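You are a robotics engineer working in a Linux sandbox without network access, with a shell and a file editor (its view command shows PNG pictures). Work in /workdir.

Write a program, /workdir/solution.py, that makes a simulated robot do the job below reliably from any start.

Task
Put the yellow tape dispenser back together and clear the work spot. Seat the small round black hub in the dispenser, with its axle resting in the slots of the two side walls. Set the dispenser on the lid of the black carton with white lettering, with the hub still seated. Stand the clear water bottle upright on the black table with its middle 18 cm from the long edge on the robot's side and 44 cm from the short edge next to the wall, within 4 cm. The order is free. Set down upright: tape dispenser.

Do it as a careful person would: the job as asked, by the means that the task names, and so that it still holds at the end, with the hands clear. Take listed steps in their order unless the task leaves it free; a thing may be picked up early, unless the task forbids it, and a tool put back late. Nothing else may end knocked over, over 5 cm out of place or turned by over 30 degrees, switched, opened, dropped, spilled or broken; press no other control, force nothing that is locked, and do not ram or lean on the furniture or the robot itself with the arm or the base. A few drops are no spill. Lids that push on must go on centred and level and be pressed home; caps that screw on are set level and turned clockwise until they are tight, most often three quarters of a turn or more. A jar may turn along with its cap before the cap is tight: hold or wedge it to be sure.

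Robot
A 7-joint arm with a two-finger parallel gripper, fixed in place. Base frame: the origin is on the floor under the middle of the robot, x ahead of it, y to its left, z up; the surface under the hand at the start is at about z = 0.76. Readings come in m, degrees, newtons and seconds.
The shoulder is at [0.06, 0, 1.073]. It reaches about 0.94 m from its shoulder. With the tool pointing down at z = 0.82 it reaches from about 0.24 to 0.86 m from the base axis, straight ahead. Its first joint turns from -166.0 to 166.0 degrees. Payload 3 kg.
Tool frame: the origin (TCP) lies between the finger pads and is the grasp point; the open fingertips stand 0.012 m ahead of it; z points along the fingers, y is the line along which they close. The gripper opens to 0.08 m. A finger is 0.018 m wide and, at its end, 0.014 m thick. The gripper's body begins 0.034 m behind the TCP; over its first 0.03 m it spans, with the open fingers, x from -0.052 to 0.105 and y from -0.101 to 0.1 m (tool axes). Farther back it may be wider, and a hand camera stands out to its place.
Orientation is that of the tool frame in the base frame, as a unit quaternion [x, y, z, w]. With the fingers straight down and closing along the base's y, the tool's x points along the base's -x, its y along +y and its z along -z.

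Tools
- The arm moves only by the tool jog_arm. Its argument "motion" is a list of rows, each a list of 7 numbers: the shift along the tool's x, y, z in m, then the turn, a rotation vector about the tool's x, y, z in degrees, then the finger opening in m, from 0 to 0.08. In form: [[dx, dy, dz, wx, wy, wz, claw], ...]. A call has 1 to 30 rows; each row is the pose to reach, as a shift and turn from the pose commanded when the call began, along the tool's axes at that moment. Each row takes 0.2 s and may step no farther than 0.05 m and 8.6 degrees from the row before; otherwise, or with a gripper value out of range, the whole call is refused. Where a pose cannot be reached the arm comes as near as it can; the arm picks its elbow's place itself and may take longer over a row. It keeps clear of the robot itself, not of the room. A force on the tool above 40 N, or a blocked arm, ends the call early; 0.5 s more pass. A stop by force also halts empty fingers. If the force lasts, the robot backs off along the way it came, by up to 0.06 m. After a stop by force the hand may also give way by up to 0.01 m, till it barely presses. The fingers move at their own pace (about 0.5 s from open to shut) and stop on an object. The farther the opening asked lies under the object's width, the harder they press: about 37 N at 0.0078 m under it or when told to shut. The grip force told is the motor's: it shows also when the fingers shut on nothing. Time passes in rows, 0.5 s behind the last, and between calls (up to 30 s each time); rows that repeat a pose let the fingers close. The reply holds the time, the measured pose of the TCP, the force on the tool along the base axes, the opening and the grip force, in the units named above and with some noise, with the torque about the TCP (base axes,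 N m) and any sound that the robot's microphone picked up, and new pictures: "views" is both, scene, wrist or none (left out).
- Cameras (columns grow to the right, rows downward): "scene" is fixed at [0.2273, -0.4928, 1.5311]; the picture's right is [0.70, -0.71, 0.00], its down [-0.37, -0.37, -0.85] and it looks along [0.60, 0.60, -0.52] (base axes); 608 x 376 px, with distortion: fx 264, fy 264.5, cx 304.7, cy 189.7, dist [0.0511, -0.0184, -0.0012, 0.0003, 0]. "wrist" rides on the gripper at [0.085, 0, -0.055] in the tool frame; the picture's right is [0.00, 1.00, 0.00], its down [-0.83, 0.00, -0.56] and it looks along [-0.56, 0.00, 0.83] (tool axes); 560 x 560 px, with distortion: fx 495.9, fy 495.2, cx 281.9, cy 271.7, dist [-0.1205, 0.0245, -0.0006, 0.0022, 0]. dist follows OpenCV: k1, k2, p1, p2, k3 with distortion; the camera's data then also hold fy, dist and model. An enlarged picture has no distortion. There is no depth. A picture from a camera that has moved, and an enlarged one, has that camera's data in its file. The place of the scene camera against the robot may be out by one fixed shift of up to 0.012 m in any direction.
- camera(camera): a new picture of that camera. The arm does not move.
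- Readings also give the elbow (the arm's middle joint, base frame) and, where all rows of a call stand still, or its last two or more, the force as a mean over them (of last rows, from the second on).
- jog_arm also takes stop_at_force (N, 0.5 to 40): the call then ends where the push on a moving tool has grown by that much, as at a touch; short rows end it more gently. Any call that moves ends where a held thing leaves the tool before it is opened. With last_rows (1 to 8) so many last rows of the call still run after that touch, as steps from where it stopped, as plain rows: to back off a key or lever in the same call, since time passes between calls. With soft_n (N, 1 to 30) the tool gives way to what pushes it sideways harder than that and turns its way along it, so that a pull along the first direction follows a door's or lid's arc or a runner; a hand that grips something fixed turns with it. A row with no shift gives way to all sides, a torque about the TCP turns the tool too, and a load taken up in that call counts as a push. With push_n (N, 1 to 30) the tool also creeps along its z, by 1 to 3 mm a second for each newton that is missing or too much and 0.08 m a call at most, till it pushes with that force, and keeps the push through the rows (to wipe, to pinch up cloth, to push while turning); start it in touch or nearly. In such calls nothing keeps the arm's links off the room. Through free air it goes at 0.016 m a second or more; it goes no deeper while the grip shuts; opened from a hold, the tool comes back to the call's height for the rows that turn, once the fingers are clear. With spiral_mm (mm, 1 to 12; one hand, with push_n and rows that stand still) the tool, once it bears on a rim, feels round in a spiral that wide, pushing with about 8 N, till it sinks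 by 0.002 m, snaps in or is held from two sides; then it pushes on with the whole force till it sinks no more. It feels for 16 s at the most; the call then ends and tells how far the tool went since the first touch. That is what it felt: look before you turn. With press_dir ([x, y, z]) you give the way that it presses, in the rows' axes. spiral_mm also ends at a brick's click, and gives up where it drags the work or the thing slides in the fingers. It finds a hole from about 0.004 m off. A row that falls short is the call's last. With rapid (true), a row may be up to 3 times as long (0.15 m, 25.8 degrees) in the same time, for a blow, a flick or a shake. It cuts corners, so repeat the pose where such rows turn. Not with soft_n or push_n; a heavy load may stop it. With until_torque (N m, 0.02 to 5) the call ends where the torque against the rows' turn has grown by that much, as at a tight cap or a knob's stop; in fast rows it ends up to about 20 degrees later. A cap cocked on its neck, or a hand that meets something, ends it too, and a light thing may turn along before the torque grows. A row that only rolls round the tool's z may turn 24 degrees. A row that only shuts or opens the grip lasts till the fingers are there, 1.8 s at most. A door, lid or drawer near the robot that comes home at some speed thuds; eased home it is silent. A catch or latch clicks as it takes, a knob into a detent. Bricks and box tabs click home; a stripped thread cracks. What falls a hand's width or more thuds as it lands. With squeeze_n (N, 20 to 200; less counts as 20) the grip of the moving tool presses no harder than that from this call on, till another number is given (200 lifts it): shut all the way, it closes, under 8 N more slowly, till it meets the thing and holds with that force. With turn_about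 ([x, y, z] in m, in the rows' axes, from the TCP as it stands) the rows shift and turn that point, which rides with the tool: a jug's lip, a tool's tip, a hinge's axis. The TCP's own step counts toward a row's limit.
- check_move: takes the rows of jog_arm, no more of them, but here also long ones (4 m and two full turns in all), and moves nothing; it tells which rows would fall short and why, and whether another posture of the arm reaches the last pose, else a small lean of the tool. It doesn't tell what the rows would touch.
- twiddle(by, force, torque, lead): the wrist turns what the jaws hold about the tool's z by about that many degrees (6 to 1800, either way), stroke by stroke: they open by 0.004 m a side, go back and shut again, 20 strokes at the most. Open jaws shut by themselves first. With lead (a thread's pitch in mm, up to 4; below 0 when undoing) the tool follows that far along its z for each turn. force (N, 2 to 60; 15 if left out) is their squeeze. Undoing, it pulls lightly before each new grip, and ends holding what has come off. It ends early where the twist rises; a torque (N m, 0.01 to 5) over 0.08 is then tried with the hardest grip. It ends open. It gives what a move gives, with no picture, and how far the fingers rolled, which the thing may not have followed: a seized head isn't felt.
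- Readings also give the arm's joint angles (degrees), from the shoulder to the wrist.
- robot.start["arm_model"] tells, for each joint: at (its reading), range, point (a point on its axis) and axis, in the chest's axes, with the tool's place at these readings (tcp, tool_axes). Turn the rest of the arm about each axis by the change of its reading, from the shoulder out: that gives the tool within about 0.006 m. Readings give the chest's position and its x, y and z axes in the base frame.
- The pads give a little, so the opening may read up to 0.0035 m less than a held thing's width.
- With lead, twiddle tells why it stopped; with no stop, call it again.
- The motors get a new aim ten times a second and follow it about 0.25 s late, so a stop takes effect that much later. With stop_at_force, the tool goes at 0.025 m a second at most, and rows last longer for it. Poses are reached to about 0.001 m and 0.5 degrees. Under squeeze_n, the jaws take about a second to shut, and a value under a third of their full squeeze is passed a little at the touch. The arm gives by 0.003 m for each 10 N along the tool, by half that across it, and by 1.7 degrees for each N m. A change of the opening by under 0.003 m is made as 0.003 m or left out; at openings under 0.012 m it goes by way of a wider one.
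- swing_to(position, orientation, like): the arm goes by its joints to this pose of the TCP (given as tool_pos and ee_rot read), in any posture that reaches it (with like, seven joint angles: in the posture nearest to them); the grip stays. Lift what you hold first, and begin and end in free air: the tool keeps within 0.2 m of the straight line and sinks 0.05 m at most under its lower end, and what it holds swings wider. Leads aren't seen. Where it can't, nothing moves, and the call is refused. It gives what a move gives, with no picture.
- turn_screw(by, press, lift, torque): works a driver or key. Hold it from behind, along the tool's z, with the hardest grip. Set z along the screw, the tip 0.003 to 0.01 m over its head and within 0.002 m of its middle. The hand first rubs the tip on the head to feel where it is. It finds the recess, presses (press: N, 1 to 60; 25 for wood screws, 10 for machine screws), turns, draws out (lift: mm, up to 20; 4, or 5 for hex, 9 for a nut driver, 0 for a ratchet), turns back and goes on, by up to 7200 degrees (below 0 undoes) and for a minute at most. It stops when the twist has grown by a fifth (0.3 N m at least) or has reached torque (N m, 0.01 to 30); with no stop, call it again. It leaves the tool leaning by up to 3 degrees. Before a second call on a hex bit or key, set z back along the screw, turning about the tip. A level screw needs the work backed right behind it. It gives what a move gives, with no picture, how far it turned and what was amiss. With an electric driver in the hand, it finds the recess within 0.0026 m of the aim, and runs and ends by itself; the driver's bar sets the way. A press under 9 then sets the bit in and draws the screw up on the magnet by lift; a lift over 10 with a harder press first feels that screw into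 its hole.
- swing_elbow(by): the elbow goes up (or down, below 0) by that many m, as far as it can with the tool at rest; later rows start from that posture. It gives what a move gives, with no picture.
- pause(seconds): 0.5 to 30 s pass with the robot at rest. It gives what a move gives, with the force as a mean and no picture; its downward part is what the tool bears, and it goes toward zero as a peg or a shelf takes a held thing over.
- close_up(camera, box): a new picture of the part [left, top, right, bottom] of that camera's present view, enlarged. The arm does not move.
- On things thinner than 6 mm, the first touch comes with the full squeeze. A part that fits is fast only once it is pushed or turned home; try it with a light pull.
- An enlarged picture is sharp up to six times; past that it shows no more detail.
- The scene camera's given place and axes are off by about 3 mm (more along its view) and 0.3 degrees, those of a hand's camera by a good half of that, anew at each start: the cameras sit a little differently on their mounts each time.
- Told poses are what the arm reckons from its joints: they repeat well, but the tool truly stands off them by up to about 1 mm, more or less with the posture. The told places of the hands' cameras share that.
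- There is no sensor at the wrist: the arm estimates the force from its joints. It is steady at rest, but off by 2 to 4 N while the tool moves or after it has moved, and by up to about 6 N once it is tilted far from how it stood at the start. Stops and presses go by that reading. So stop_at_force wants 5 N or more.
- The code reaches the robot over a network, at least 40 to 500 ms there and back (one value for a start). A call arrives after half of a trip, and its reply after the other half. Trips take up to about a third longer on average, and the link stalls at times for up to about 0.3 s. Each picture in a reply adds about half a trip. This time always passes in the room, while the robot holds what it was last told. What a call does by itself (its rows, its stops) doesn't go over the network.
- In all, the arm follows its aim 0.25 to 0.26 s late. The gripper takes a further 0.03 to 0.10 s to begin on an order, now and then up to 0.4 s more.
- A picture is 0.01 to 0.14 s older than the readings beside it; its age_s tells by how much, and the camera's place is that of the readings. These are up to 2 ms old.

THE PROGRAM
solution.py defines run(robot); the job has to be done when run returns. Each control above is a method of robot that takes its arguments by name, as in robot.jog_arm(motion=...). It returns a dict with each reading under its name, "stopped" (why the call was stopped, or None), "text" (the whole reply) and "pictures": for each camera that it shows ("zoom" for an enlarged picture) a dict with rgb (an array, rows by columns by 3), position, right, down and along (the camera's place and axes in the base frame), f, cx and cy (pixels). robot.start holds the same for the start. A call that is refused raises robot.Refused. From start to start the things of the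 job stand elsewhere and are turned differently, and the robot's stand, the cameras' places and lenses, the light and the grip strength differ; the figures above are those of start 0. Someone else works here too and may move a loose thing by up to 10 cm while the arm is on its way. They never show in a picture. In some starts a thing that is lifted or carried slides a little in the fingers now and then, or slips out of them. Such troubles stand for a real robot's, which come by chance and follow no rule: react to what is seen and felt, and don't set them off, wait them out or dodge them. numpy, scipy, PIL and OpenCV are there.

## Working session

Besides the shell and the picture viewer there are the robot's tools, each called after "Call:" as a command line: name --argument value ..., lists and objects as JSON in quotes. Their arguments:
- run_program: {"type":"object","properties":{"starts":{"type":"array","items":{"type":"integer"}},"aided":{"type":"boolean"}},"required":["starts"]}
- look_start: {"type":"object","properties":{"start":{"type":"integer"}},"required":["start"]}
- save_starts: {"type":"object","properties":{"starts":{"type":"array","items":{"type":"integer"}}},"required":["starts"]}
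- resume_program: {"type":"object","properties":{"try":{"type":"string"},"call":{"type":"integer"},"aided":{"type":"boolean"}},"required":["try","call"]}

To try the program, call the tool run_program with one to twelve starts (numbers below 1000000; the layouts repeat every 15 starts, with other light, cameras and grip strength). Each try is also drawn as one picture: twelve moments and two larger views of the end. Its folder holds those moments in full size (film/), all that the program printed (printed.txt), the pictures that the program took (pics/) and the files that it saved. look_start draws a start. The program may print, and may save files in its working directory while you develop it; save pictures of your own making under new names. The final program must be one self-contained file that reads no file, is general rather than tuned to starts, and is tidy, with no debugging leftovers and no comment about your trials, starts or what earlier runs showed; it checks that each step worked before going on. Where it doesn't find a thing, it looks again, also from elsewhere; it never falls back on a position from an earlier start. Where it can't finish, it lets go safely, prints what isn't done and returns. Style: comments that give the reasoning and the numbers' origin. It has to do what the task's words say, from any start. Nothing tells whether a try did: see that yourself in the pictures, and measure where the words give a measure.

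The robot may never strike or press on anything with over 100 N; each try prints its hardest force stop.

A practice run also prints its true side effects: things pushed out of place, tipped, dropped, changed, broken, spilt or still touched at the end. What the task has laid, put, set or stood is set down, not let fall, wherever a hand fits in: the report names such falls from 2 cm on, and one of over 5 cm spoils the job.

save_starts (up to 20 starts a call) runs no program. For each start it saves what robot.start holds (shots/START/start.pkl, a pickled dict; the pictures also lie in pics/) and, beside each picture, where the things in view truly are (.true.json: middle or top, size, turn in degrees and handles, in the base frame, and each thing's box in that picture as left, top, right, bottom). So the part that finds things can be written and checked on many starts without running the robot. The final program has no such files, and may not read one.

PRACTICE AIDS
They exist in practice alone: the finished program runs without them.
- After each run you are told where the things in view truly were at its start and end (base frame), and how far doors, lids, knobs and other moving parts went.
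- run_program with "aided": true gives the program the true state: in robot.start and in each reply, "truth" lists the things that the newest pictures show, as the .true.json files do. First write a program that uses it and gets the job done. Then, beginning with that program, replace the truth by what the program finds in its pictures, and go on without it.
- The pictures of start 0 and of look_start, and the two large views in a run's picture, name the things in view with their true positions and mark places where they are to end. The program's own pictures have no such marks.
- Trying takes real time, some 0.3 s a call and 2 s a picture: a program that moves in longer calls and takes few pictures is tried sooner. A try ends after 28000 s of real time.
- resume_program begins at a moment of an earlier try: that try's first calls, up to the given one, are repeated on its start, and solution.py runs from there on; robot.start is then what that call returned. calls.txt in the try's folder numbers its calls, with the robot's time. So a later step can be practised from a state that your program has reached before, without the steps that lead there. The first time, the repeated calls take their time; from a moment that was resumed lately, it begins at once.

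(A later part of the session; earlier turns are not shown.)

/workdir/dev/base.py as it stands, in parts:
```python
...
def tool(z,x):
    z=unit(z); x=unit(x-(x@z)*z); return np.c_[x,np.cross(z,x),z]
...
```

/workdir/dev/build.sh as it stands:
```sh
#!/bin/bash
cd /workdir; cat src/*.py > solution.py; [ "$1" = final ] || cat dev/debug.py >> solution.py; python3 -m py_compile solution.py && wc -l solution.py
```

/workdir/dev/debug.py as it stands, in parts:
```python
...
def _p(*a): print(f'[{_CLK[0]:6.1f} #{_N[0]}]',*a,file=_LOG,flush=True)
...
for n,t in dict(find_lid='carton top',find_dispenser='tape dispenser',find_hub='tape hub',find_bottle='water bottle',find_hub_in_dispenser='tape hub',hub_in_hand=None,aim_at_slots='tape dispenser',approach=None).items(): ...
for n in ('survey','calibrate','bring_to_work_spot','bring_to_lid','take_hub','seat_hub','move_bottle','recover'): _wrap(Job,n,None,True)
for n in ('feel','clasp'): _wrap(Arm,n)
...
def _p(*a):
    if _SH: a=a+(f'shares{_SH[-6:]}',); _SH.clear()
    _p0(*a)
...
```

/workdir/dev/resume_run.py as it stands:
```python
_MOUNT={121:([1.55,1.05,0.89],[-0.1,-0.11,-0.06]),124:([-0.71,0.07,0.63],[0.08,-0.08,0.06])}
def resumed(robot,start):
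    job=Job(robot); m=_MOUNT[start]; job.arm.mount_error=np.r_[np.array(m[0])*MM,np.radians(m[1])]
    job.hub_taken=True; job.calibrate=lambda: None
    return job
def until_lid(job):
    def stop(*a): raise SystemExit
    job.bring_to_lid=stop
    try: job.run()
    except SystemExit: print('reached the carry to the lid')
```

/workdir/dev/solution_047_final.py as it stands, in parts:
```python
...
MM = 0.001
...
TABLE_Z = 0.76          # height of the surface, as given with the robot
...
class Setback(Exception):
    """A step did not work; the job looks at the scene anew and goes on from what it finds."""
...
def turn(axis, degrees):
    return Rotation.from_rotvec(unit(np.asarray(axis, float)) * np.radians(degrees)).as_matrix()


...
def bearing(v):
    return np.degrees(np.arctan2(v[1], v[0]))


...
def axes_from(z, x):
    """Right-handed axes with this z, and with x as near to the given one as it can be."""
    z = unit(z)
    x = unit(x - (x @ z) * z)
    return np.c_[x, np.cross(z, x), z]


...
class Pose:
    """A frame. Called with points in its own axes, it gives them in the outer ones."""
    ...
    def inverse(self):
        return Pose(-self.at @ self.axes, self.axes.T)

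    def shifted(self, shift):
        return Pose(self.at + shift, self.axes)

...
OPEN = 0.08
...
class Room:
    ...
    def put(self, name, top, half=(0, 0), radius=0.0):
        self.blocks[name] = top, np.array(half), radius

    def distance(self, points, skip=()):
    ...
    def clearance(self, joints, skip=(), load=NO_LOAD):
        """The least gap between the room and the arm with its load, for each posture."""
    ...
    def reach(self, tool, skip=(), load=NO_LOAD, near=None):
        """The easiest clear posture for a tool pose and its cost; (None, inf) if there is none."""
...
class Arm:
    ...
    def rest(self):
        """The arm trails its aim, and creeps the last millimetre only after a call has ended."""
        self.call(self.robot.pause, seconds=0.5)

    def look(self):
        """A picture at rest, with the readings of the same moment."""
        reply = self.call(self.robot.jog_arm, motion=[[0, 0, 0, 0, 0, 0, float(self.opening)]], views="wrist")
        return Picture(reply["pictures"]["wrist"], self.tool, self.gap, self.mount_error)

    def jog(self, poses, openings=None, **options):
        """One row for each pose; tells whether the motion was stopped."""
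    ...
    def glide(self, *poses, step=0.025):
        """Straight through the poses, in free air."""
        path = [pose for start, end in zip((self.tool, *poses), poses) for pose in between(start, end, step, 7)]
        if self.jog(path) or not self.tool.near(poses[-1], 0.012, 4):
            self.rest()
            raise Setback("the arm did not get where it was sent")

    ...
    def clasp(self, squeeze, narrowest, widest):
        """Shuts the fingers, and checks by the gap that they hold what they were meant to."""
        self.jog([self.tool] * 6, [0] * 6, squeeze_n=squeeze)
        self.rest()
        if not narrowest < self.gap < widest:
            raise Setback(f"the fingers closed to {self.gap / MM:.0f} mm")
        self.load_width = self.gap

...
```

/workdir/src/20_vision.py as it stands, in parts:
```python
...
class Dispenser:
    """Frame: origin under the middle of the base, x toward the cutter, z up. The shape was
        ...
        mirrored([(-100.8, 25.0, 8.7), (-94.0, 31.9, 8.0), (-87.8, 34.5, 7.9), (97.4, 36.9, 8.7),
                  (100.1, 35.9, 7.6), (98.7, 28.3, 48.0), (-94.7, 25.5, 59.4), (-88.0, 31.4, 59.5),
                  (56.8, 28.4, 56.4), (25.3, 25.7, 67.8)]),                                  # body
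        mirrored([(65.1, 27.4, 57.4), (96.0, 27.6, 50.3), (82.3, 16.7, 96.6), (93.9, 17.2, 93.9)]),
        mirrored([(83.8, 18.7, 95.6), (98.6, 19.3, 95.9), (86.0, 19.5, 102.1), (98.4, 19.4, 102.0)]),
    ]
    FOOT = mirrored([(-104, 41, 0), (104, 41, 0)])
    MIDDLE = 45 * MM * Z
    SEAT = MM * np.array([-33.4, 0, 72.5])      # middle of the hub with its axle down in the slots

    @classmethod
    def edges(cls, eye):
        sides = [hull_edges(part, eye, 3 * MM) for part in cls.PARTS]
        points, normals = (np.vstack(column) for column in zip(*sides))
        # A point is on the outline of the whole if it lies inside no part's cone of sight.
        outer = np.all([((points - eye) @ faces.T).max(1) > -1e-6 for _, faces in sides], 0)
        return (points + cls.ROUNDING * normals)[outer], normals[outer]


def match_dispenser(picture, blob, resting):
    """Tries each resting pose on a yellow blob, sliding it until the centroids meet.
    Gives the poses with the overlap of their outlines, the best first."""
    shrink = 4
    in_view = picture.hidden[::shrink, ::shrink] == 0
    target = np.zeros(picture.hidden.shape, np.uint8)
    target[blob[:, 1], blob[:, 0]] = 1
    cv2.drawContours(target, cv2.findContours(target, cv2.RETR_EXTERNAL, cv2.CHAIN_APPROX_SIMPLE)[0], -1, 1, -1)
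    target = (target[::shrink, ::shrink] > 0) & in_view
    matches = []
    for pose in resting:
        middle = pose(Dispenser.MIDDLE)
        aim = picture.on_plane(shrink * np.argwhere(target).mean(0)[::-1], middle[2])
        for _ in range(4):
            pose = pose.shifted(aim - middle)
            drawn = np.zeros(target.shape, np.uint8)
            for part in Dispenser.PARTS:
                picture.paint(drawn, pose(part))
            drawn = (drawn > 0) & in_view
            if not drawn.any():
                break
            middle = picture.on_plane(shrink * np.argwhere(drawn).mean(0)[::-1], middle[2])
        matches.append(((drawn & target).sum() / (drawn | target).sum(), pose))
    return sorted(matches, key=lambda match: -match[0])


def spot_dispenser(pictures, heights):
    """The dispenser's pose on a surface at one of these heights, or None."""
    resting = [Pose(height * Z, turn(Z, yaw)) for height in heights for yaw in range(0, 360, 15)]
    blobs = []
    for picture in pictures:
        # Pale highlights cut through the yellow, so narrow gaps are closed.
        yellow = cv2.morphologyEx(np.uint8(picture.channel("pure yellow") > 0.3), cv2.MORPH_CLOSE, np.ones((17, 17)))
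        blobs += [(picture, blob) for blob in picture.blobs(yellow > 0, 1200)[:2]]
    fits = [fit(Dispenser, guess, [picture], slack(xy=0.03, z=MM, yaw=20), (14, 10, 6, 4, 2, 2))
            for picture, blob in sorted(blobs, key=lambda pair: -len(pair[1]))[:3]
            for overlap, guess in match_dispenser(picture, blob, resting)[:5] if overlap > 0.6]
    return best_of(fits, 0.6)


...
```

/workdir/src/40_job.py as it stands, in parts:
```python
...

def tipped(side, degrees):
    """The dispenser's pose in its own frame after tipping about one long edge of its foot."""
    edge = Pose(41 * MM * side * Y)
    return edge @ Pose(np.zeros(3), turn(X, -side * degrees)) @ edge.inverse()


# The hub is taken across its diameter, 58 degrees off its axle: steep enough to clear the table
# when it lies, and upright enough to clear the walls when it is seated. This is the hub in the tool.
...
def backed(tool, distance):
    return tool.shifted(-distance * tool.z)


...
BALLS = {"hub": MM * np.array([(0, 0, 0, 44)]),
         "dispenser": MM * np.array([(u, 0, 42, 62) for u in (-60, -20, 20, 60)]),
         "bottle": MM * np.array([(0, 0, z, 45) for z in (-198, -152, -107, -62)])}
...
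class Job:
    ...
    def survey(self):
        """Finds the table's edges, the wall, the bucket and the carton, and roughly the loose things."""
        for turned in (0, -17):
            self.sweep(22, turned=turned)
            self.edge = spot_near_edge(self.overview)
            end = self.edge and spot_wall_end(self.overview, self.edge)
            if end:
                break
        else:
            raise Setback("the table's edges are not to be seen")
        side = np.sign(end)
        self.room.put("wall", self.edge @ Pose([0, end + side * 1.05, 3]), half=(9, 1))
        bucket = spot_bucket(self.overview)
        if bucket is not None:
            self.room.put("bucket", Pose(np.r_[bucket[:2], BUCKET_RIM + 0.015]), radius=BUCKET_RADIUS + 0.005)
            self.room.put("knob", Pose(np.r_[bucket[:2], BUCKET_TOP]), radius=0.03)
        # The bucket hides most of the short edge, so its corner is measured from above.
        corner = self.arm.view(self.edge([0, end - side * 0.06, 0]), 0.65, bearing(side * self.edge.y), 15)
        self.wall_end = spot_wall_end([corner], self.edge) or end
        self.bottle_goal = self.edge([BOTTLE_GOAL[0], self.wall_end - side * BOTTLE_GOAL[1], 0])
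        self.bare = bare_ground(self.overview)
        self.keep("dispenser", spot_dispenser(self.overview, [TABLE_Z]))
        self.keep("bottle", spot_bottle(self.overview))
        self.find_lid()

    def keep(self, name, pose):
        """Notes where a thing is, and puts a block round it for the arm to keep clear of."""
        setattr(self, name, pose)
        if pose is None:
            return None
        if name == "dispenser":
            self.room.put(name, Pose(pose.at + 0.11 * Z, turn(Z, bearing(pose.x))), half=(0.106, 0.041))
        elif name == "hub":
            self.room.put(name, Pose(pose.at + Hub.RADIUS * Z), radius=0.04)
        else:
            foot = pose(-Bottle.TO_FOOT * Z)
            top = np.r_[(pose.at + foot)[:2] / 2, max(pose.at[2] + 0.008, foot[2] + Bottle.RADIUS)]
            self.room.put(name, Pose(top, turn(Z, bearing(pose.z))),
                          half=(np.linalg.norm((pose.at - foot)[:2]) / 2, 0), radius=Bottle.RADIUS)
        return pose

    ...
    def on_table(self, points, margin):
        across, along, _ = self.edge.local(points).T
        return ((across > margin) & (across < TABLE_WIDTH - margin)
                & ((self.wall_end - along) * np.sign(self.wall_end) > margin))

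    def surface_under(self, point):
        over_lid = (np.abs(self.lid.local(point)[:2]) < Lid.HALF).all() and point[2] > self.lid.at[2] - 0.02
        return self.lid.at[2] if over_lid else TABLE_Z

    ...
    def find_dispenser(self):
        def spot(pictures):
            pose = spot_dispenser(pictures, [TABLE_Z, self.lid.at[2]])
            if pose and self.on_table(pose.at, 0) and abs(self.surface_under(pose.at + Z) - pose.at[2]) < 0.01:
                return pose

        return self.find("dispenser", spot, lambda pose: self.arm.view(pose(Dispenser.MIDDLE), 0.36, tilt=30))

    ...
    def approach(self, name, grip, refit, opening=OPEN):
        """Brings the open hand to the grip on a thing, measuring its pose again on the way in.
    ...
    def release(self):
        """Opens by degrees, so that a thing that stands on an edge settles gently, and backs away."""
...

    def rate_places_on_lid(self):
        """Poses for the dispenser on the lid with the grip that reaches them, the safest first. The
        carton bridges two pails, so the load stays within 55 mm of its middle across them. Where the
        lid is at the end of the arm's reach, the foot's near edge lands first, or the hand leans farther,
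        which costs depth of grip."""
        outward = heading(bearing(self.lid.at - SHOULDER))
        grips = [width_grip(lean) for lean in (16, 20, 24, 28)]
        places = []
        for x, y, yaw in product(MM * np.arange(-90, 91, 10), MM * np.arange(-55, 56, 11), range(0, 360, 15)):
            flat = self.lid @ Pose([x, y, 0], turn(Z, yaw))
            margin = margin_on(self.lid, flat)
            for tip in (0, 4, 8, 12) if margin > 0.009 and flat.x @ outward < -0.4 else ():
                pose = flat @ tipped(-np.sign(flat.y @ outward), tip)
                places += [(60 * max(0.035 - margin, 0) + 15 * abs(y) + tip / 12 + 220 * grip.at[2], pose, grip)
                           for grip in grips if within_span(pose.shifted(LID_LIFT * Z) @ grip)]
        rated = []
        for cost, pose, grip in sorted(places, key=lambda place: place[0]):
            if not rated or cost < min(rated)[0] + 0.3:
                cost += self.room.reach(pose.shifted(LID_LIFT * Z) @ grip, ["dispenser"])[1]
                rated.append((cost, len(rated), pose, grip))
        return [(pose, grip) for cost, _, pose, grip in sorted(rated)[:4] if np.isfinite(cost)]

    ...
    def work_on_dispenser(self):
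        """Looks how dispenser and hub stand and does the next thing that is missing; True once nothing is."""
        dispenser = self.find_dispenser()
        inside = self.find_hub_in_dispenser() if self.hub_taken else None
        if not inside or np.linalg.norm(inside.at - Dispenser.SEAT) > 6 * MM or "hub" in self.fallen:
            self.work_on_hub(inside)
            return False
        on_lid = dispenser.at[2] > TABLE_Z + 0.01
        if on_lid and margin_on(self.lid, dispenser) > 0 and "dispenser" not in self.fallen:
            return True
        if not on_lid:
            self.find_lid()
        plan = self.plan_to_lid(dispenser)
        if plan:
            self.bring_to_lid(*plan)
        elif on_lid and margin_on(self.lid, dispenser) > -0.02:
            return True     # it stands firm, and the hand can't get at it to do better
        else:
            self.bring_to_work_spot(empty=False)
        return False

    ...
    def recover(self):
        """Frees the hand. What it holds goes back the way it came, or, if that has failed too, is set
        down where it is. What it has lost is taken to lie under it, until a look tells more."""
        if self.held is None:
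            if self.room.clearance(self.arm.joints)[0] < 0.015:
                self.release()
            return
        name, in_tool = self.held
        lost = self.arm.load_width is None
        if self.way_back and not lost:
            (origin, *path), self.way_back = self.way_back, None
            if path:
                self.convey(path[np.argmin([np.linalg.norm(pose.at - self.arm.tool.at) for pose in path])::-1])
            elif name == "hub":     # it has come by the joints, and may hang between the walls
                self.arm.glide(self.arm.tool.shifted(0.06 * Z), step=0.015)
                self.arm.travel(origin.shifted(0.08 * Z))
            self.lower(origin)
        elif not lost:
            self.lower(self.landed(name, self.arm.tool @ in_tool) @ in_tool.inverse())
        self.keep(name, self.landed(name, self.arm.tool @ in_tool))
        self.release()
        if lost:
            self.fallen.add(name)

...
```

```bash
cd /workdir; rm -rf src_bak_061; cp -r src src_bak_061; python3 - <<'EOF'
import re
def sub(f,a,b):
    s=open(f).read(); assert s.count(a)==1,(f,a,s.count(a)); open(f,'w').write(s.replace(a,b))
V='src/20_vision.py'; J='src/40_job.py'
tipped='''def tipped(side, degrees):
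    """The dispenser's pose in its own frame after tipping about one long edge of its foot."""
    edge = Pose(41 * MM * side * Y)
    return edge @ Pose(np.zeros(3), turn(X, -side * degrees)) @ edge.inverse()


'''
sub(J,tipped,'')
sub(V,'def match_dispenser(picture, blob, resting):',tipped+'def match_dispenser(picture, blob, resting):')
sub(V,'''    SEAT = MM * np.array([-33.4, 0, 72.5])      # middle of the hub with its axle down in the slots
''','''    SEAT = MM * np.array([-33.4, 0, 72.5])      # middle of the hub with its axle down in the slots
    TOPPLED = 98    # how far it has tipped when it lies on one of its tapering sides
''')
sub(V,'''def spot_dispenser(pictures, heights):
    """The dispenser's pose on a surface at one of these heights, or None."""
    resting = [Pose(height * Z, turn(Z, yaw)) for height in heights for yaw in range(0, 360, 15)]
''','''def spot_dispenser(pictures, bases):
    """The dispenser's pose, or None. It is one of the bases, shifted and turned on the level."""
    resting = [Pose(np.zeros(3), turn(Z, yaw)) @ base for base in bases for yaw in range(0, 360, 15)]
''')
sub(J,'spot_dispenser(self.overview, [TABLE_Z])','spot_dispenser(self.overview, [Pose(TABLE_Z * Z)])')
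sub(J,'''            self.room.put(name, Pose(pose.at + 0.11 * Z, turn(Z, bearing(pose.x))), half=(0.106, 0.041))''',
'''            self.room.put(name, Pose(pose(0.055 * Z) + 0.055 * Z, turn(Z, bearing(pose.x))), half=(0.106, 0.041))''')
sub(J,'''        def spot(pictures):
            pose = spot_dispenser(pictures, [TABLE_Z, self.lid.at[2]])
            if pose and self.on_table(pose.at, 0) and abs(self.surface_under(pose.at + Z) - pose.at[2]) < 0.01:
                return pose
''','''        bases = [Pose(TABLE_Z * Z), Pose(self.lid.at[2] * Z)]
        bases += [bases[0] @ tipped(side, Dispenser.TOPPLED) for side in (1, -1)]

        def spot(pictures):
            pose = spot_dispenser(pictures, bases)
            if pose and self.on_table(pose.at, 0):
                sole = pose(Dispenser.FOOT)[:, 2].min()
                return pose if abs(self.surface_under(pose.at + Z) - sole) < 0.01 else None
''')
sub(J,'''    def rate_places_on_lid(self):''','''    def right_dispenser(self):
        """Rolls a toppled dispenser back onto its foot. The cutter's head is drawn along its arc and turns
        between the pads, while the hand keeps leaning away from the body."""
        side = -np.sign(self.dispenser.y[2])
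        back_up = tipped(side, Dispenser.TOPPLED).inverse()
        heads = [tipped(side, tip)(MM * np.array([90, -8 * side, 100])) for tip in np.linspace(Dispenser.TOPPLED, 0, 25)]
        arcs = [[back_up @ Pose(head, turn(X, -side * lean) @ axes_from(-Z, camera * side * Y)) for head in heads]
                for lean, camera in ((30, -1), (20, -1), (40, -1), (20, 1))]
        costs = [max(self.room.reach(self.dispenser @ tool, ["dispenser"])[1] for tool in arc[::6]) for arc in arcs]
        spine = (self.dispenser @ back_up)(BALLS["dispenser"][:, :3])
        if np.isinf(min(costs)) or self.room.distance(spine, ["dispenser", "hub", "table"]).min() < 0.045:
            raise Setback("there is no room to right the dispenser")
        arc = arcs[np.argmin(costs)]
        lying = self.approach("dispenser", lambda pose: pose @ arc[0], partial(refit, Dispenser))
        self.arm.clasp(20, 0.017, 0.036)
        self.arm.jog([lying @ tool for tool in arc])
        self.release()
        self.keep("dispenser", lying @ back_up)

    def rate_places_on_lid(self):''')
sub(J,'''        dispenser = self.find_dispenser()
        inside =''','''        dispenser = self.find_dispenser()
        if dispenser.z[2] < 0.5:
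            self.right_dispenser()
            return False
        inside =''')
sub(J,'''            if self.room.clearance(self.arm.joints)[0] < 0.015:
                self.release()''','''            if self.arm.opening == 0 or self.room.clearance(self.arm.joints)[0] < 0.015:
                self.release()''')
sub('dev/debug.py',"'bring_to_lid','take_hub'","'bring_to_lid','right_dispenser','take_hub'")
EOF
cat dev/resume_run.py - <<'EOF' | dev/mk.sh
def run(robot):
    job=resumed(robot,124); job.arm.opening=OPEN; job.arm.glide(job.arm.tool.shifted(0.1*Z)); until_lid(job)
EOF
grep -n "spot_dispenser" dev/*.py | grep -v solution_ | cut -c1-200; cat dev/lib.py
```

```text
dev/t3.py:12:        D=spot_dispenser(pics,[TABLE_Z]); print(' disp',D and (e(D.at,d),round((bearing(D.x)-yaw+180)%360-180,1),round(fit(Dispenser,D,pics[-1:],slack(),(1,))[1],2)),lap())
import glob,json,pickle,time,sys,os
for _f in sorted(glob.glob('/workdir/src/*.py')): exec(compile(open(_f).read(),_f,'exec'))
from mont import mont
CAM_AXES=np.c_[[0,1,0],[-0.8258,0,-0.564],[-0.564,0,0.8258]]
def load_png(png,gap=0.08,mount=np.zeros(6)):
    d=json.load(open(png[:-4]+'.json')); d={k:(np.array(v,float) if isinstance(v,list) else v) for k,v in d.items()}
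    d['rgb']=cv2.imread(png)[...,::-1]; A=np.c_[d['right'],d['down'],d['along']]@CAM_AXES.T; A=Rotation.from_matrix(A).as_matrix()
    return Picture(d,Pose(d['position']-A@[0.085,0,-0.055],A),gap,mount)
def load_run(run): return [load_png(f) for f in sorted(glob.glob(f'{run}/pics/*_wrist.png'))]
def load_pkl(f,gap=0.08,mount=np.zeros(6)):
    d=pickle.load(open(f,'rb')); return Picture(d['pic'],Pose(d['p'],d['R']),gap,mount)
def draw(pic,model=None,pose=None,gain=1.0,reach=1.0):
    im=cv2.convertScaleAbs(pic.rgb[...,::-1],alpha=gain); im[pic.hidden>0]//=2
    if pose is not None:
        P,N=outline(model,pose,pic); way,found,seen=pic.edges(model,P,N,reach*MM); ok=found&(abs(way)<1.3*(0.3*MM+pic.pixel_size(P)))
        for (u,v),o,f in zip(pic.pixels(P),ok,found): cv2.circle(im,(int(u+.5),int(v+.5)),1,(0,255,0) if o else (0,0,255) if f else (255,80,0),-1)
    return im
def show(p): return None if p is None else (np.round(p.at,4).tolist(),round(bearing(p.x),1),round(angle(p.z,Z),1))
```

Call:
resume_program --try "047_start124" --call 134 --aided true

```text
start 124: the program ran to its end; ended at 247 s after 30 calls; force stops 0; side effects: dispenser was dropped, not set down; tape dispenser was let fall 10 cm into its place; picture: runs/062_start124/film.png
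truly, at the start (base frame, m): tape hub middle [0.615, -0.065, 0.781], turned 120.0 degrees; dispenser hub seat top [0.921, -0.083, 0.796], turned -114.0 degrees; tape dispenser middle [0.891, -0.069, 0.811], turned -114.0 degrees; carton top top [0.769, 0.548, 1.034], turned 90.0 degrees; water bottle middle [0.772, 0.361, 0.878], turned 38.0 degrees; black work table top [0.66, -0.187, 0.76], turned 90.0 degrees
truly, at the end (base frame, m): tape hub middle [0.649, -0.156, 0.833], turned -24.0 degrees; dispenser hub seat top [0.649, -0.157, 0.796], turned -114.0 degrees; tape dispenser middle [0.618, -0.143, 0.811], turned -114.0 degrees; carton top top [0.769, 0.548, 1.034], turned 90.0 degrees; water bottle middle [0.772, 0.361, 0.878], turned 38.0 degrees; black work table top [0.66, -0.187, 0.76], turned 90.0 degrees; bucket lid middle [0.456, 0.453, 1.038], turned 90.0 degrees; carton lid middle [0.769, 0.546, 1.033], turned to -0.0 degrees (shut 0.0, open 115.0); bottle cap middle [0.772, 0.361, 0.991], turned 38.0 degrees; berry filling pail lid middle [0.653, 0.552, 0.936], turned 82.0 degrees; decorating set carton middle [0.769, 0.548, 0.985], turned 90.0 degrees
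truly, parts that move: carton lid turns from 0 (shut) to 115 (open) degrees: -0 at the start, -0 to -0 on the way, -0 at the end
reached the carry to the lid
```

```bash
cd /workdir; cat > dev/inject4.py <<'EOF'
def topple(job,side,upto):
    arm=job.arm; D=job.dispenser
    heads=[tipped(side,tip)(MM*np.array([90,-8*side,100])) for tip in np.linspace(0,upto,20)]
    arcs=[[Pose(h,turn(X,-side*lean)@axes_from(-Z,c*side*Y)) for h in heads] for lean,c in ((30,-1),(20,-1),(20,1))]
    costs=[max(job.room.reach(D@t,['dispenser'])[1] for t in arc[::4]) for arc in arcs]; arc=arcs[np.argmin(costs)]
    _p('INJECT topple',side,upto,np.round(costs,1))
    D=job.approach('dispenser',lambda p:p@arc[0],lambda pic,p:p)
    arm.clasp(20,0.015,0.04); arm.jog([D@t for t in arc]); arm.rest(); _p('gap',arm.gap,arm.force)
    arm.load_width=None; arm.jog([arm.tool]*4,[0.08]*4); arm.rest(); arm.glide(backed(arm.tool,0.07))
def topple_before_lid(job,side,upto):
    b=job.bring_to_lid; done=[]
    def f(*a):
        if done: return b(*a)
        done.append(1); topple(job,side,upto); job.fallen.add('dispenser'); raise Setback('injected')
    job.bring_to_lid=f
EOF
cat dev/resume_run.py dev/inject4.py - <<'EOF' | dev/mk.sh
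def run(robot):
    job=resumed(robot,124); job.arm.opening=OPEN; job.arm.glide(job.arm.tool.shifted(0.1*Z))
    def stop(*a): raise SystemExit
    job.bring_to_lid=stop; topple_before_lid(job,1,98)
    try: job.run()
    except SystemExit: print('reached the carry to the lid')
EOF
```

```text
(no output)
```

Call:
resume_program --try "047_start124" --call 134 --aided true

```text
start 124: the program ran to its end; ended at 294 s after 60 calls; force stops 0; side effects: dispenser was dropped, not set down; tape dispenser was let fall 10 cm into its place; picture: runs/063_start124/film.png
truly, at the start (base frame, m): tape hub middle [0.615, -0.065, 0.781], turned 120.0 degrees; dispenser hub seat top [0.921, -0.083, 0.796], turned -114.0 degrees; tape dispenser middle [0.891, -0.069, 0.811], turned -114.0 degrees; carton top top [0.769, 0.548, 1.034], turned 90.0 degrees; water bottle middle [0.772, 0.361, 0.878], turned 38.0 degrees; black work table top [0.66, -0.187, 0.76], turned 90.0 degrees
truly, at the end (base frame, m): tape hub middle [0.646, -0.159, 0.833], turned -22.0 degrees; dispenser hub seat top [0.646, -0.158, 0.796], turned -113.0 degrees; tape dispenser middle [0.615, -0.145, 0.811], turned -113.0 degrees; carton top top [0.769, 0.548, 1.034], turned 90.0 degrees; water bottle middle [0.772, 0.361, 0.878], turned 38.0 degrees; black work table top [0.66, -0.187, 0.76], turned 90.0 degrees; bottle cap middle [0.772, 0.361, 0.991], turned 38.0 degrees; carton lid middle [0.769, 0.546, 1.033], turned to -0.0 degrees (shut 0.0, open 115.0); bucket lid middle [0.456, 0.453, 1.038], turned 90.0 degrees; decorating set carton middle [0.769, 0.548, 0.985], turned 90.0 degrees; berry filling pail lid middle [0.653, 0.552, 0.936], turned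 82.0 degrees
truly, parts that move: carton lid turns from 0 (shut) to 115 (open) degrees: -0 at the start, -0 to -0 on the way, -0 at the end
Setback: what was held has slipped out of the fingers
reached the carry to the lid
```

```bash
cd /workdir; cut -c1-220 runs/063_start124/log.txt | grep -v "^  " | head -40; sed -n 38,50p runs/063_start124/trace.txt | cut -c1-230
```

```text
[ 198.4 #0]    stopped: stopped in row 6: the held thing left the tool; the commanded pose is now the measured one [-1.3, -1.2, 0.5] 0.0
[ 199.9 #1] > survey
[ 231.1 #22]   find_lid [ 769.1  545.9 1035. ] az-0.0 zt0.0@139 | true [0.769, 0.548, 1.034] 90.0 None  shares[0.71, 0.34, 0.39, 0.9, 0.86, 0.89]
[ 231.1 #22]   survey None  
[ 236.3 #25]   find_dispenser [ 618.  -143.6  760.1] az156.3 zt0.0@-141 | true [0.618, -0.143, 0.811] -114.0 0  shares[0.98, 0.11, 0.1, 0.98, 0.09]
[ 240.9 #27]   find_hub_in_dispenser [-33.5  -0.2  74.1] az-90.1 zt89.5@90 | true [0.649, -0.156, 0.833] -24.0 90  shares[0.47, 0.47, 1.0, 0.62, 0.62, 0.29]
[ 246.7 #30]   find_lid [ 768.9  546.  1034.9] az-0.0 zt0.0@138 | true [0.769, 0.548, 1.034] 90.0 None  shares[0.89, 0.0, 0.0, 0.0, 0.0, 0.0]
[ 246.7 #30] INJECT topple 1 98 [0.3 0.2 0.2]
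[ 268.2 #47]   feel False  | q[ 21  15 -36 138  52  38  57] gap 0.08 F[-1.6  1.   0.4] z 0.8599
[ 268.2 #47]   approach [ 618.  -143.6  760.1] az156.3 zt0.0@-141  
[ 272.4 #49]   clasp None  | q[ 22  15 -36 138  52  37  56] gap 0.026 F[ 0.8 -0.8  1.7] z 0.8605
[ 274.5 #50]    stopped: stopped in row 8: the held thing left the tool; the commanded pose is now the measured one [-0.8, -2.1, 1.2] 0.0034
[ 274.5 #50] !! SETBACK what was held has slipped out of the fingers
[ 274.5 #50] > recover
[ 279.2 #53]   recover None  
[ 282.8 #55]   find_dispenser [ 615.3 -145.   760.3] az157.5 zt0.0@-136 | true [0.615, -0.145, 0.811] -113.0 0  shares[0.25, 0.97, 0.46, 0.14, 0.22]
[ 286.9 #57]   find_hub_in_dispenser [-33.6   0.2  73.5] az90.0 zt90.6@90 | true [0.646, -0.159, 0.833] -22.0 90  shares[0.49, 0.34, 0.98, 0.58, 0.59, 0.32]
[ 293.5 #60]   find_lid [ 769.6  545.8 1034.9] az0.1 zt0.0@120 | true [0.769, 0.548, 1.034] 90.0 None  shares[0.08, 0.22, 0.96, 0.97, 0.97, 0.97]
[ 293.5 #60] Traceback (most recent call last):
SystemExit

[ 293.5 #60] end mount [-0.71  0.07  0.63] [ 0.08 -0.08  0.06] goal [0.452 0.204 0.76 ]
37 256.7 p[0.5325, -0.1134, 0.9022] r[0.824, 0.539, 0.146, -0.096] q[23, 8, -40, 139, 41, 40, 64] gap 0.08 0.1 F[-1.9, -1.5, -0.1] T[0.0, -0.34, 0.06]
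38 257.4 p[0.5328, -0.1137, 0.9022] r[0.824, 0.538, 0.146, -0.095] q[23, 8, -40, 139, 41, 40, 64] gap 0.08 0.0 F[-1.7, -1.1, -0.2] T[-0.04, -0.33, 0.03]
39 258.2 p[0.533, -0.1128, 0.8982] r[0.825, 0.539, 0.142, -0.093] q[23, 9, -40, 139, 42, 40, 64] gap 0.08 0.2 F[-1.3, 0.5, 0.4] T[-0.11, -0.23, -0.03]
40 259.3 p[0.533, -0.1127, 0.8979] r[0.825, 0.539, 0.142, -0.093] q[23, 9, -40, 139, 42, 40, 64] gap 0.08 0.1 F[-1.3, 0.7, 0.9] T[-0.17, -0.23, -0.02]
41 260.1 p[0.533, -0.1128, 0.8979] r[0.824, 0.539, 0.146, -0.095] q[23, 9, -40, 139, 42, 40, 63] gap 0.08 0.0 F[-0.8, -0.3, 0.0] T[-0.06, -0.2, 0.0]
42 261.1 p[0.533, -0.1128, 0.8979] r[0.824, 0.539, 0.146, -0.095] q[23, 9, -40, 139, 42, 40, 63] gap 0.08 0.1 F[-0.7, -0.3, 0.2] T[-0.06, -0.19, 0.0]
43 261.9 p[0.533, -0.1128, 0.8979] r[0.824, 0.539, 0.146, -0.095] q[23, 9, -40, 139, 42, 40, 63] gap 0.08 0.1 F[-0.8, -0.2, 0.1] T[-0.07, -0.19, 0.0]
44 263.0 p[0.533, -0.1128, 0.8979] r[0.824, 0.539, 0.146, -0.095] q[23, 9, -40, 139, 42, 40, 63] gap 0.08 0.1 F[-0.7, -0.3, 0.0] T[-0.07, -0.19, 0.01]
45 263.8 p[0.5344, -0.1119, 0.8977] r[0.824, 0.539, 0.146, -0.096] q[23, 9, -40, 139, 42, 40, 63] gap 0.08 0.1 F[-1.1, -0.3, 0.2] T[-0.1, -0.23, 0.0]
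46 267.1 p[0.5382, -0.1009, 0.8598] r[0.824, 0.539, 0.146, -0.095] q[21, 15, -36, 138, 52, 38, 57] gap 0.08 0.0 F[-1.6, 1.0, 0.2] T[-0.25, -0.13, 0.02]
47 268.2 p[0.5381, -0.1008, 0.8599] r[0.824, 0.539, 0.146, -0.095] q[21, 15, -36, 138, 52, 38, 57] gap 0.08 0.0 F[-1.6, 1.0, 0.4] T[-0.26, -0.13, 0.04]
48 271.4 p[0.5389, -0.1011, 0.8605] r[0.823, 0.54, 0.149, -0.091] q[22, 15, -36, 138, 52, 37, 56] gap 0.026 19.3 F[0.8, -0.6, 1.8] T[-0.3, -0.49, -0.12]
49 272.4 p[0.5389, -0.1011, 0.8605] r[0.823, 0.54, 0.149, -0.091] q[22, 15, -36, 138, 52, 37, 56] gap 0.026 19.6 F[0.8, -0.8, 1.7] T[-0.25, -0.52, -0.07]
```

```bash
cd /workdir; cat dev/resume_run.py - <<'EOF' | dev/mk.sh
def run(robot):
    job=resumed(robot,124); arm=job.arm; arm.opening=0; side=1
    D=Pose([0.618,-0.1436,0.76],turn(Z,156.3)); R=arm.tool.axes
    for tip in np.linspace(0,98,15)[1:]:
        h=(D@tipped(side,tip))(MM*np.array([90,-8*side,100]))
        arm.jog([Pose(h,R)]); arm.look(); t=_TRUTH['tape dispenser']; _p(round(tip),arm.gap,arm.force,t['centre'],t['yaw'],t['tilt'])
        if arm.gap<0.01: break
EOF
sed -n 180,190p runs/063_start124/calls.txt
```

```text
180 267.1 s jog_arm
181 268.2 s pause
182 271.4 s jog_arm
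183 272.4 s pause
184 274.5 s jog_arm
185 276.6 s jog_arm
186 278.0 s jog_arm
187 279.2 s jog_arm
188 282.0 s swing_to
189 282.8 s jog_arm
190 286.1 s swing_to
```

Call:
resume_program --try "063_start124" --call 183 --aided true

```text
start 124: the program ran to its end; ended at 295 s after 28 calls; force stops 0; side effects: dispenser tipped; dispenser is still touched; dispenser was dropped, not set down; picture: runs/064_start124/film.png
truly, at the start (base frame, m): tape hub middle [0.615, -0.065, 0.781], turned 120.0 degrees; dispenser hub seat top [0.921, -0.083, 0.796], turned -114.0 degrees; tape dispenser middle [0.891, -0.069, 0.811], turned -114.0 degrees; carton top top [0.769, 0.548, 1.034], turned 90.0 degrees; water bottle middle [0.772, 0.361, 0.878], turned 38.0 degrees; black work table top [0.66, -0.187, 0.76], turned 90.0 degrees
truly, at the end (base frame, m): tape dispenser middle [0.58, -0.219, 0.794], turned 68.0 degrees; water bottle middle [0.772, 0.361, 0.878], turned 38.0 degrees; birthday candle pack middle [0.667, 0.158, 0.769], turned 90.0 degrees
truly, parts that move: carton lid turns from 0 (shut) to 115 (open) degrees: -0 at the start, -0 to -0 on the way, -0 at the end
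```

```bash
cd /workdir; cut -c1-200 runs/064_start124/log.txt; ls runs | tail -3
```

```text
[ 274.0 #2] 7 0.026 [ 0.   1.  -1.3] [0.614, -0.147, 0.813] -112.0 3
[ 275.6 #4] 14 0.0248 [-4.  5.  1.] [0.612, -0.154, 0.817] -112.0 11
[ 276.4 #5]    (moved tape hub [ 0.642 -0.17   0.839] -> [ 0.639 -0.182  0.839] -41.0 105 )
[ 277.6 #6] 21 0.0239 [-1.2  1.3  1. ] [0.61, -0.163, 0.818] -112.0 15
[ 279.2 #8] 28 0.0232 [1.  2.9 4.3] [0.607, -0.17, 0.821] -112.0 22
[ 280.8 #10] 35 0.0232 [ 0.1  0.8 13.3] [0.604, -0.177, 0.823] -112.0 29
[ 282.3 #12] 42 0.0239 [ 1.8 -1.9 21.8] [0.601, -0.185, 0.824] -112.0 36
[ 283.9 #14] 49 0.0251 [-1.7 -4.9  9.1] [0.597, -0.184, 0.822] -113.0 53
[ 285.5 #16] 56 0.0248 [-1.8 -0.8  1.8] [0.596, -0.188, 0.821] -112.0 57
[ 287.1 #18] 63 0.0239 [-0.8  0.3  1.3] [0.593, -0.195, 0.818] -111.0 63
[ 288.6 #20] 70 0.0232 [-0.6 -2.   0.6] [0.59, -0.201, 0.815] -111.0 70
[ 290.2 #22] 77 0.0229 [-2.1 -0.7 -0.2] [0.589, -0.207, 0.811] -111.0 77
[ 291.8 #24] 84 0.0226 [-0.7 -1.3 -1.4] [0.585, -0.212, 0.805] -110.0 85
[ 293.4 #26] 91 0.0223 [-0.5 -2.4 -1.8] [0.583, -0.216, 0.799] 71.0 92
[ 294.9 #28] 98 0.022 [-0.5 -0.9  1.3] [0.58, -0.219, 0.794] 68.0 99
062_start124
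063_start124
064_start124
```

View /workdir/runs/064_start124/film.png

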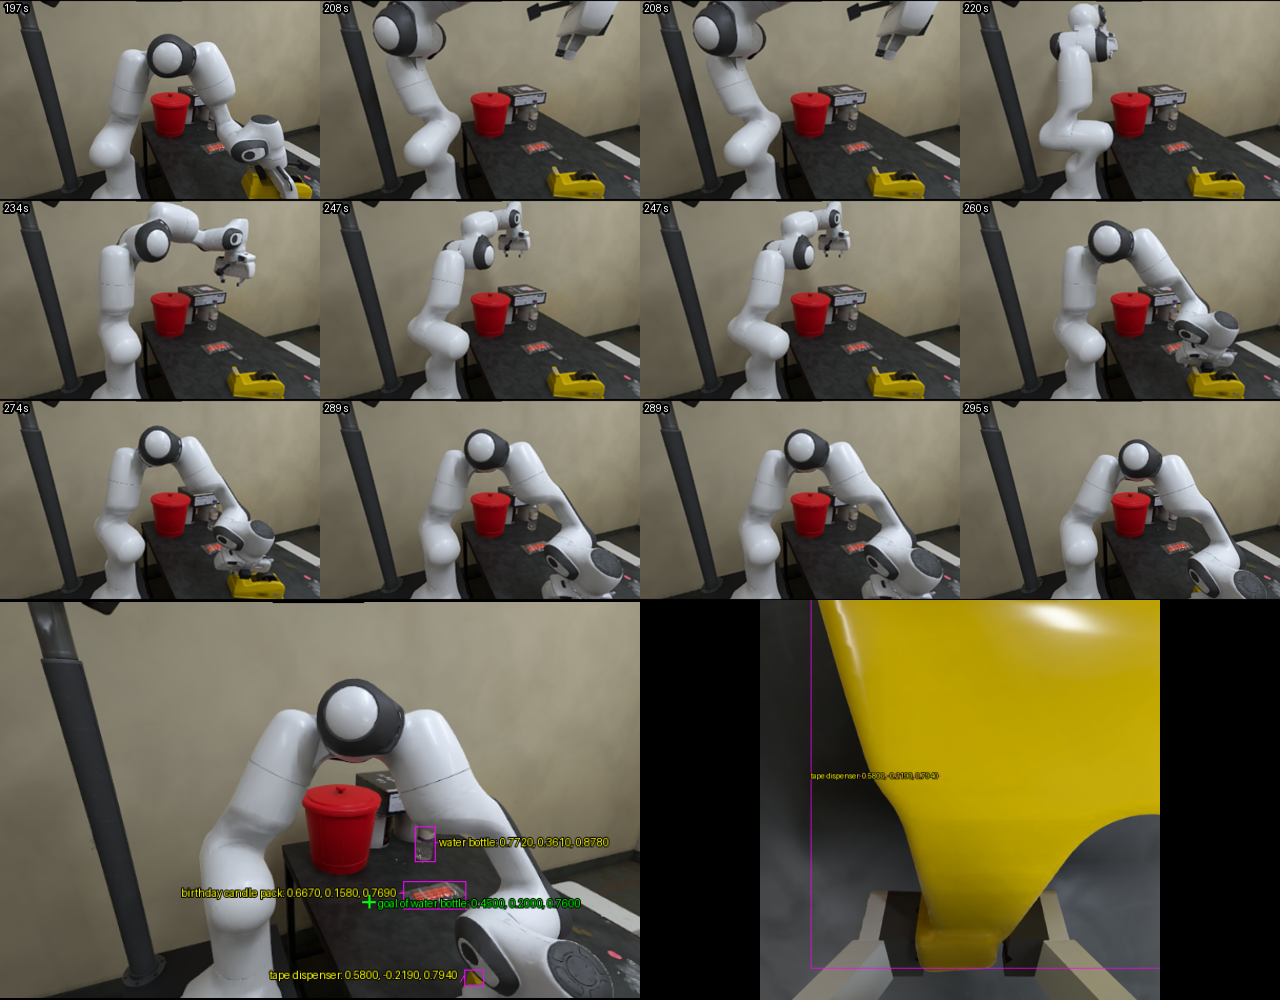

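```bash
cd /workdir; tail -2 runs/064_start124/calls.txt; cat dev/resume_run.py - <<'EOF' | dev/mk.sh
def run(robot):
    job=resumed(robot,124); arm=job.arm; arm.jog([arm.tool]*4,[0.08]*4); arm.glide(backed(arm.tool,0.07)); arm.glide(arm.tool.shifted(0.1*Z))
    job.fallen.add('dispenser'); until_lid(job)
EOF
```

```text
210 294.2 s jog_arm
211 294.9 s jog_arm
```

Call:
resume_program --try "064_start124" --call 211 --aided true

```text
start 124: the program ran to its end; ended at 513 s after 130 calls; force stops 0; side effects: none; picture: runs/065_start124/film.png
truly, at the start (base frame, m): tape hub middle [0.615, -0.065, 0.781], turned 120.0 degrees; dispenser hub seat top [0.921, -0.083, 0.796], turned -114.0 degrees; tape dispenser middle [0.891, -0.069, 0.811], turned -114.0 degrees; carton top top [0.769, 0.548, 1.034], turned 90.0 degrees; water bottle middle [0.772, 0.361, 0.878], turned 38.0 degrees; black work table top [0.66, -0.187, 0.76], turned 90.0 degrees
truly, at the end (base frame, m): tape hub middle [0.657, -0.095, 0.833], turned 162.0 degrees; dispenser hub seat top [0.657, -0.094, 0.796], turned -106.0 degrees; tape dispenser middle [0.625, -0.085, 0.811], turned -106.0 degrees; carton top top [0.769, 0.548, 1.034], turned 90.0 degrees; water bottle middle [0.772, 0.361, 0.878], turned 38.0 degrees; black work table top [0.66, -0.187, 0.76], turned 90.0 degrees; bucket lid middle [0.456, 0.453, 1.038], turned 90.0 degrees; carton lid middle [0.769, 0.546, 1.033], turned to -0.0 degrees (shut 0.0, open 115.0); bottle cap middle [0.772, 0.361, 0.991], turned 38.0 degrees; berry filling pail lid middle [0.653, 0.552, 0.936], turned 82.0 degrees; decorating set carton middle [0.769, 0.548, 0.985], turned 90.0 degrees
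truly, parts that move: carton lid turns from 0 (shut) to 115 (open) degrees: -0 at the start, -0 to -0 on the way, -0 at the end
reached the carry to the lid
```

```bash
cd /workdir; cut -c1-220 runs/065_start124/log.txt | grep -v "^  "; grep -n "" runs/065_start124/trace.txt | sed -n 40,52p | cut -c1-230
```

```text
[ 299.4 #3] > survey
[ 333.1 #26]   find_lid [ 768.7  546.  1035.1] az-0.1 zt0.0@141 | true [0.769, 0.548, 1.034] 90.0 None  shares[0.71, 0.34, 0.38, 0.89, 0.87, 0.87]
[ 333.1 #26]   survey None  
[ 348.5 #36]   find_dispenser [ 597.  -170.6  802.3] az161.2 zt98.0@-109 | true [0.581, -0.219, 0.794] 69.0 99  shares[0.9, 0.73, 0.34, 0.38, 0.11, 0.12]
[ 348.5 #36] > right_dispenser
[ 353.3 #40]   refit Dispenser [ 597.1 -170.6  802.2] az161.1 zt98.0@-109 shares[0.58]
[ 355.9 #42]   refit Dispenser [ 597.  -170.2  802. ] az161.4 zt98.0@-109 shares[0.76]
[ 362.2 #46]   feel False  | q[-41  23   8 134  31  32  47] gap 0.08 F[-1.5 -0.5  0.3] z 0.7953
[ 362.2 #46]   approach [ 597.  -170.2  802. ] az161.4 zt98.0@-109  
[ 365.4 #47]    (moved tape hub [ 0.606 -0.252  0.789] -> [ 0.595 -0.276  0.782] -79.0 166 )
[ 366.4 #48]   clasp None  | q[-41  23   8 135  32  32  47] gap 0.0254 F[-2.6 -3.1 -0.7] z 0.7954
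[ 375.1 #50]    (moved tape dispenser [ 0.622 -0.094  0.819] -> [ 0.625 -0.085  0.811] -106.0 0 )
[ 377.4 #52]   right_dispenser None  
[ 380.5 #54]   find_dispenser [624.6 -85.3 760. ] az163.7 zt0.0@-115 | true [0.625, -0.085, 0.811] -106.0 0  shares[0.98, 0.34, 0.48, 0.4, 0.31]
[ 405.5 #66]   find_hub_in_dispenser None | true [0.597, -0.278, 0.767] -78.0 180  shares[0.15, 0.33, 0.0, 0.33, 0.07, 0.11]
[ 451.2 #89]   find_hub [ 598.8 -279.1  766. ] az-0.0 zt0.8@12 | true [0.599, -0.279, 0.766] -78.0 180  shares[0.29, 0.24, 0.28, 0.46, 0.62, 0.43]
[ 451.2 #89] > take_hub
[ 457.3 #94]   refit_hub [ 599.7 -278.9  765.7] az10.0 zt0.3@-57 ([0.599, -0.279, 0.766], 180) shares[0.68]
[ 459.1 #96]   refit_hub [ 599.9 -279.2  765.9] az10.0 zt0.1@146 ([0.6, -0.279, 0.766], 180) shares[0.7]
[ 469.9 #105]   feel False  | q[-41  55   6  79  25  82  32] gap 0.0797 F[-0.7 -1.1  0.7] z 0.7780
[ 469.9 #105]   approach [ 599.9 -279.2  765.9] az10.0 zt0.1@146  
[ 471.9 #106]    (moved tape hub [ 0.6   -0.279  0.766] -> [ 0.6   -0.278  0.788] -78.0 171 )
[ 473.0 #107]   clasp None  | q[-41  55   6  79  25  82  32] gap 0.0738 F[-0.2 -1.3  0.3] z 0.7780
[ 474.9 #108]   take_hub None  
[ 474.9 #108] > seat_hub
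[ 481.1 #111]   hub_in_hand [13.9  0.1  1.1] az90.2 zt142.9@0   shares[0.74, 0.77, 0.71]
[ 481.1 #111]   refit Dispenser [624.8 -86.3 759.8] az163.7 zt0.0@-135 shares[0.9]
[ 483.9 #113]   hub_in_hand [13.8  0.2 -0.6] az90.3 zt138.6@0   shares[0.81, 0.79, 0.73]
[ 483.9 #113]   refit Dispenser [624.3 -85.7 759.8] az163.4 zt0.0@-127 shares[1.0]
[ 483.9 #113]   aim_at_slots [660.1 -84.8 842.1] az-105.9 zt131.4@74 | true [0.625, -0.085, 0.811] -106.0 0  shares[0.93]
[ 492.4 #118]    stopped: stopped in row 18: the force on the tool changed by as much as was asked; the commanded pose now lies on the r [-2.5, -3.6, 1.3] 0.0735
[ 493.4 #119]   feel True  | q[ -33   34   15  110   52   55 -133] gap 0.0735 F[-3.8 -3.7  3.3] z 0.8540
[ 497.4 #122]   seat_hub None  
[ 502.7 #125]   find_dispenser [624.7 -85.7 759.6] az163.8 zt0.0@-132 | true [0.625, -0.085, 0.811] -106.0 0  shares[0.92, 0.21, 0.37, 0.27, 0.43]
[ 507.4 #127]   find_hub_in_dispenser [-33.1   0.   73.8] az89.3 zt90.4@89 | true [0.657, -0.095, 0.833] 162.0 90  shares[0.53, 0.46, 0.96, 0.65, 0.61, 0.36]
[ 512.5 #130]   find_lid [ 769.1  545.9 1034.9] az-0.0 zt0.0@140 | true [0.769, 0.548, 1.034] 90.0 None  shares[0.7, 0.34, 0.53, 0.89, 0.65, 0.88]
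[ 512.5 #130] Traceback (most recent call last):
SystemExit

[ 512.5 #130] end mount [-0.71  0.07  0.63] [ 0.08 -0.08  0.06] goal [0.452 0.203 0.76 ]
40:39 352.6 p[0.4697, -0.265, 0.8804] r[0.8, 0.575, 0.142, -0.102] q[-40, 12, 3, 134, 27, 44, 50] gap 0.08 0.0 F[-0.3, -1.3, 0.4] T[0.15, -0.11, 0.04]
41:40 353.3 p[0.4697, -0.265, 0.8805] r[0.8, 0.575, 0.142, -0.102] q[-40, 12, 3, 134, 27, 44, 50] gap 0.08 0.2 F[-0.5, -1.2, 0.5] T[0.13, -0.12, 0.03]
42:41 354.4 p[0.4739, -0.2518, 0.8389] r[0.803, 0.571, 0.14, -0.097] q[-39, 17, 4, 135, 30, 38, 49] gap 0.08 0.1 F[-0.5, -0.9, 0.9] T[0.07, -0.19, 0.16]
43:42 355.9 p[0.4745, -0.2518, 0.8389] r[0.803, 0.571, 0.139, -0.098] q[-39, 17, 4, 135, 30, 38, 49] gap 0.08 0.0 F[0.3, -0.5, 1.3] T[0.03, -0.03, 0.18]
44:43 356.7 p[0.4752, -0.2492, 0.8331] r[0.8, 0.575, 0.142, -0.101] q[-42, 18, 7, 135, 29, 37, 48] gap 0.08 0.0 F[-1.0, -1.4, -0.2] T[0.14, -0.2, 0.13]
45:44 357.8 p[0.4752, -0.2494, 0.8334] r[0.8, 0.575, 0.142, -0.101] q[-42, 18, 7, 135, 29, 37, 48] gap 0.08 0.1 F[-1.0, -1.4, -0.2] T[0.13, -0.21, 0.14]
46:45 361.1 p[0.4795, -0.2367, 0.7952] r[0.799, 0.576, 0.14, -0.103] q[-41, 23, 8, 134, 31, 32, 47] gap 0.08 0.0 F[-1.8, -0.4, 0.1] T[0.03, -0.32, 0.02]
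47:46 362.2 p[0.4795, -0.2367, 0.7953] r[0.799, 0.576, 0.14, -0.103] q[-41, 23, 8, 134, 31, 32, 47] gap 0.08 0.1 F[-1.5, -0.5, 0.3] T[0.02, -0.27, 0.04]
48:47 365.4 p[0.4796, -0.237, 0.7954] r[0.8, 0.574, 0.142, -0.1] q[-41, 23, 8, 135, 32, 32, 47] gap 0.0254 19.2 F[-2.5, -3.0, -0.6] T[0.0, -0.33, -0.21]
49:48 366.4 p[0.4796, -0.237, 0.7954] r[0.8, 0.575, 0.141, -0.099] q[-41, 23, 8, 135, 32, 32, 47] gap 0.0254 19.1 F[-2.6, -3.1, -0.7] T[-0.01, -0.37, -0.2]
50:49 372.0 p[0.5296, -0.0886, 0.8711] r[0.795, 0.581, 0.143, -0.101] q[-29, 10, 15, 141, 34, 33, 64] gap 0.0239 20.4 F[-6.2, 3.2, 19.5] T[-0.21, -0.61, 0.14]
51:50 375.1 p[0.5297, -0.0878, 0.8718] r[0.794, 0.583, 0.145, -0.094] q[-29, 9, 15, 141, 35, 32, 63] gap 0.0477 0.0 F[-0.1, -1.9, 1.5] T[0.08, 0.0, 0.07]
52:51 376.4 p[0.5255, -0.0994, 0.8901] r[0.797, 0.577, 0.142, -0.105] q[-30, 7, 13, 141, 33, 37, 65] gap 0.0477 0.1 F[-0.2, -0.6, -0.4] T[-0.13, -0.1, 0.04]
```

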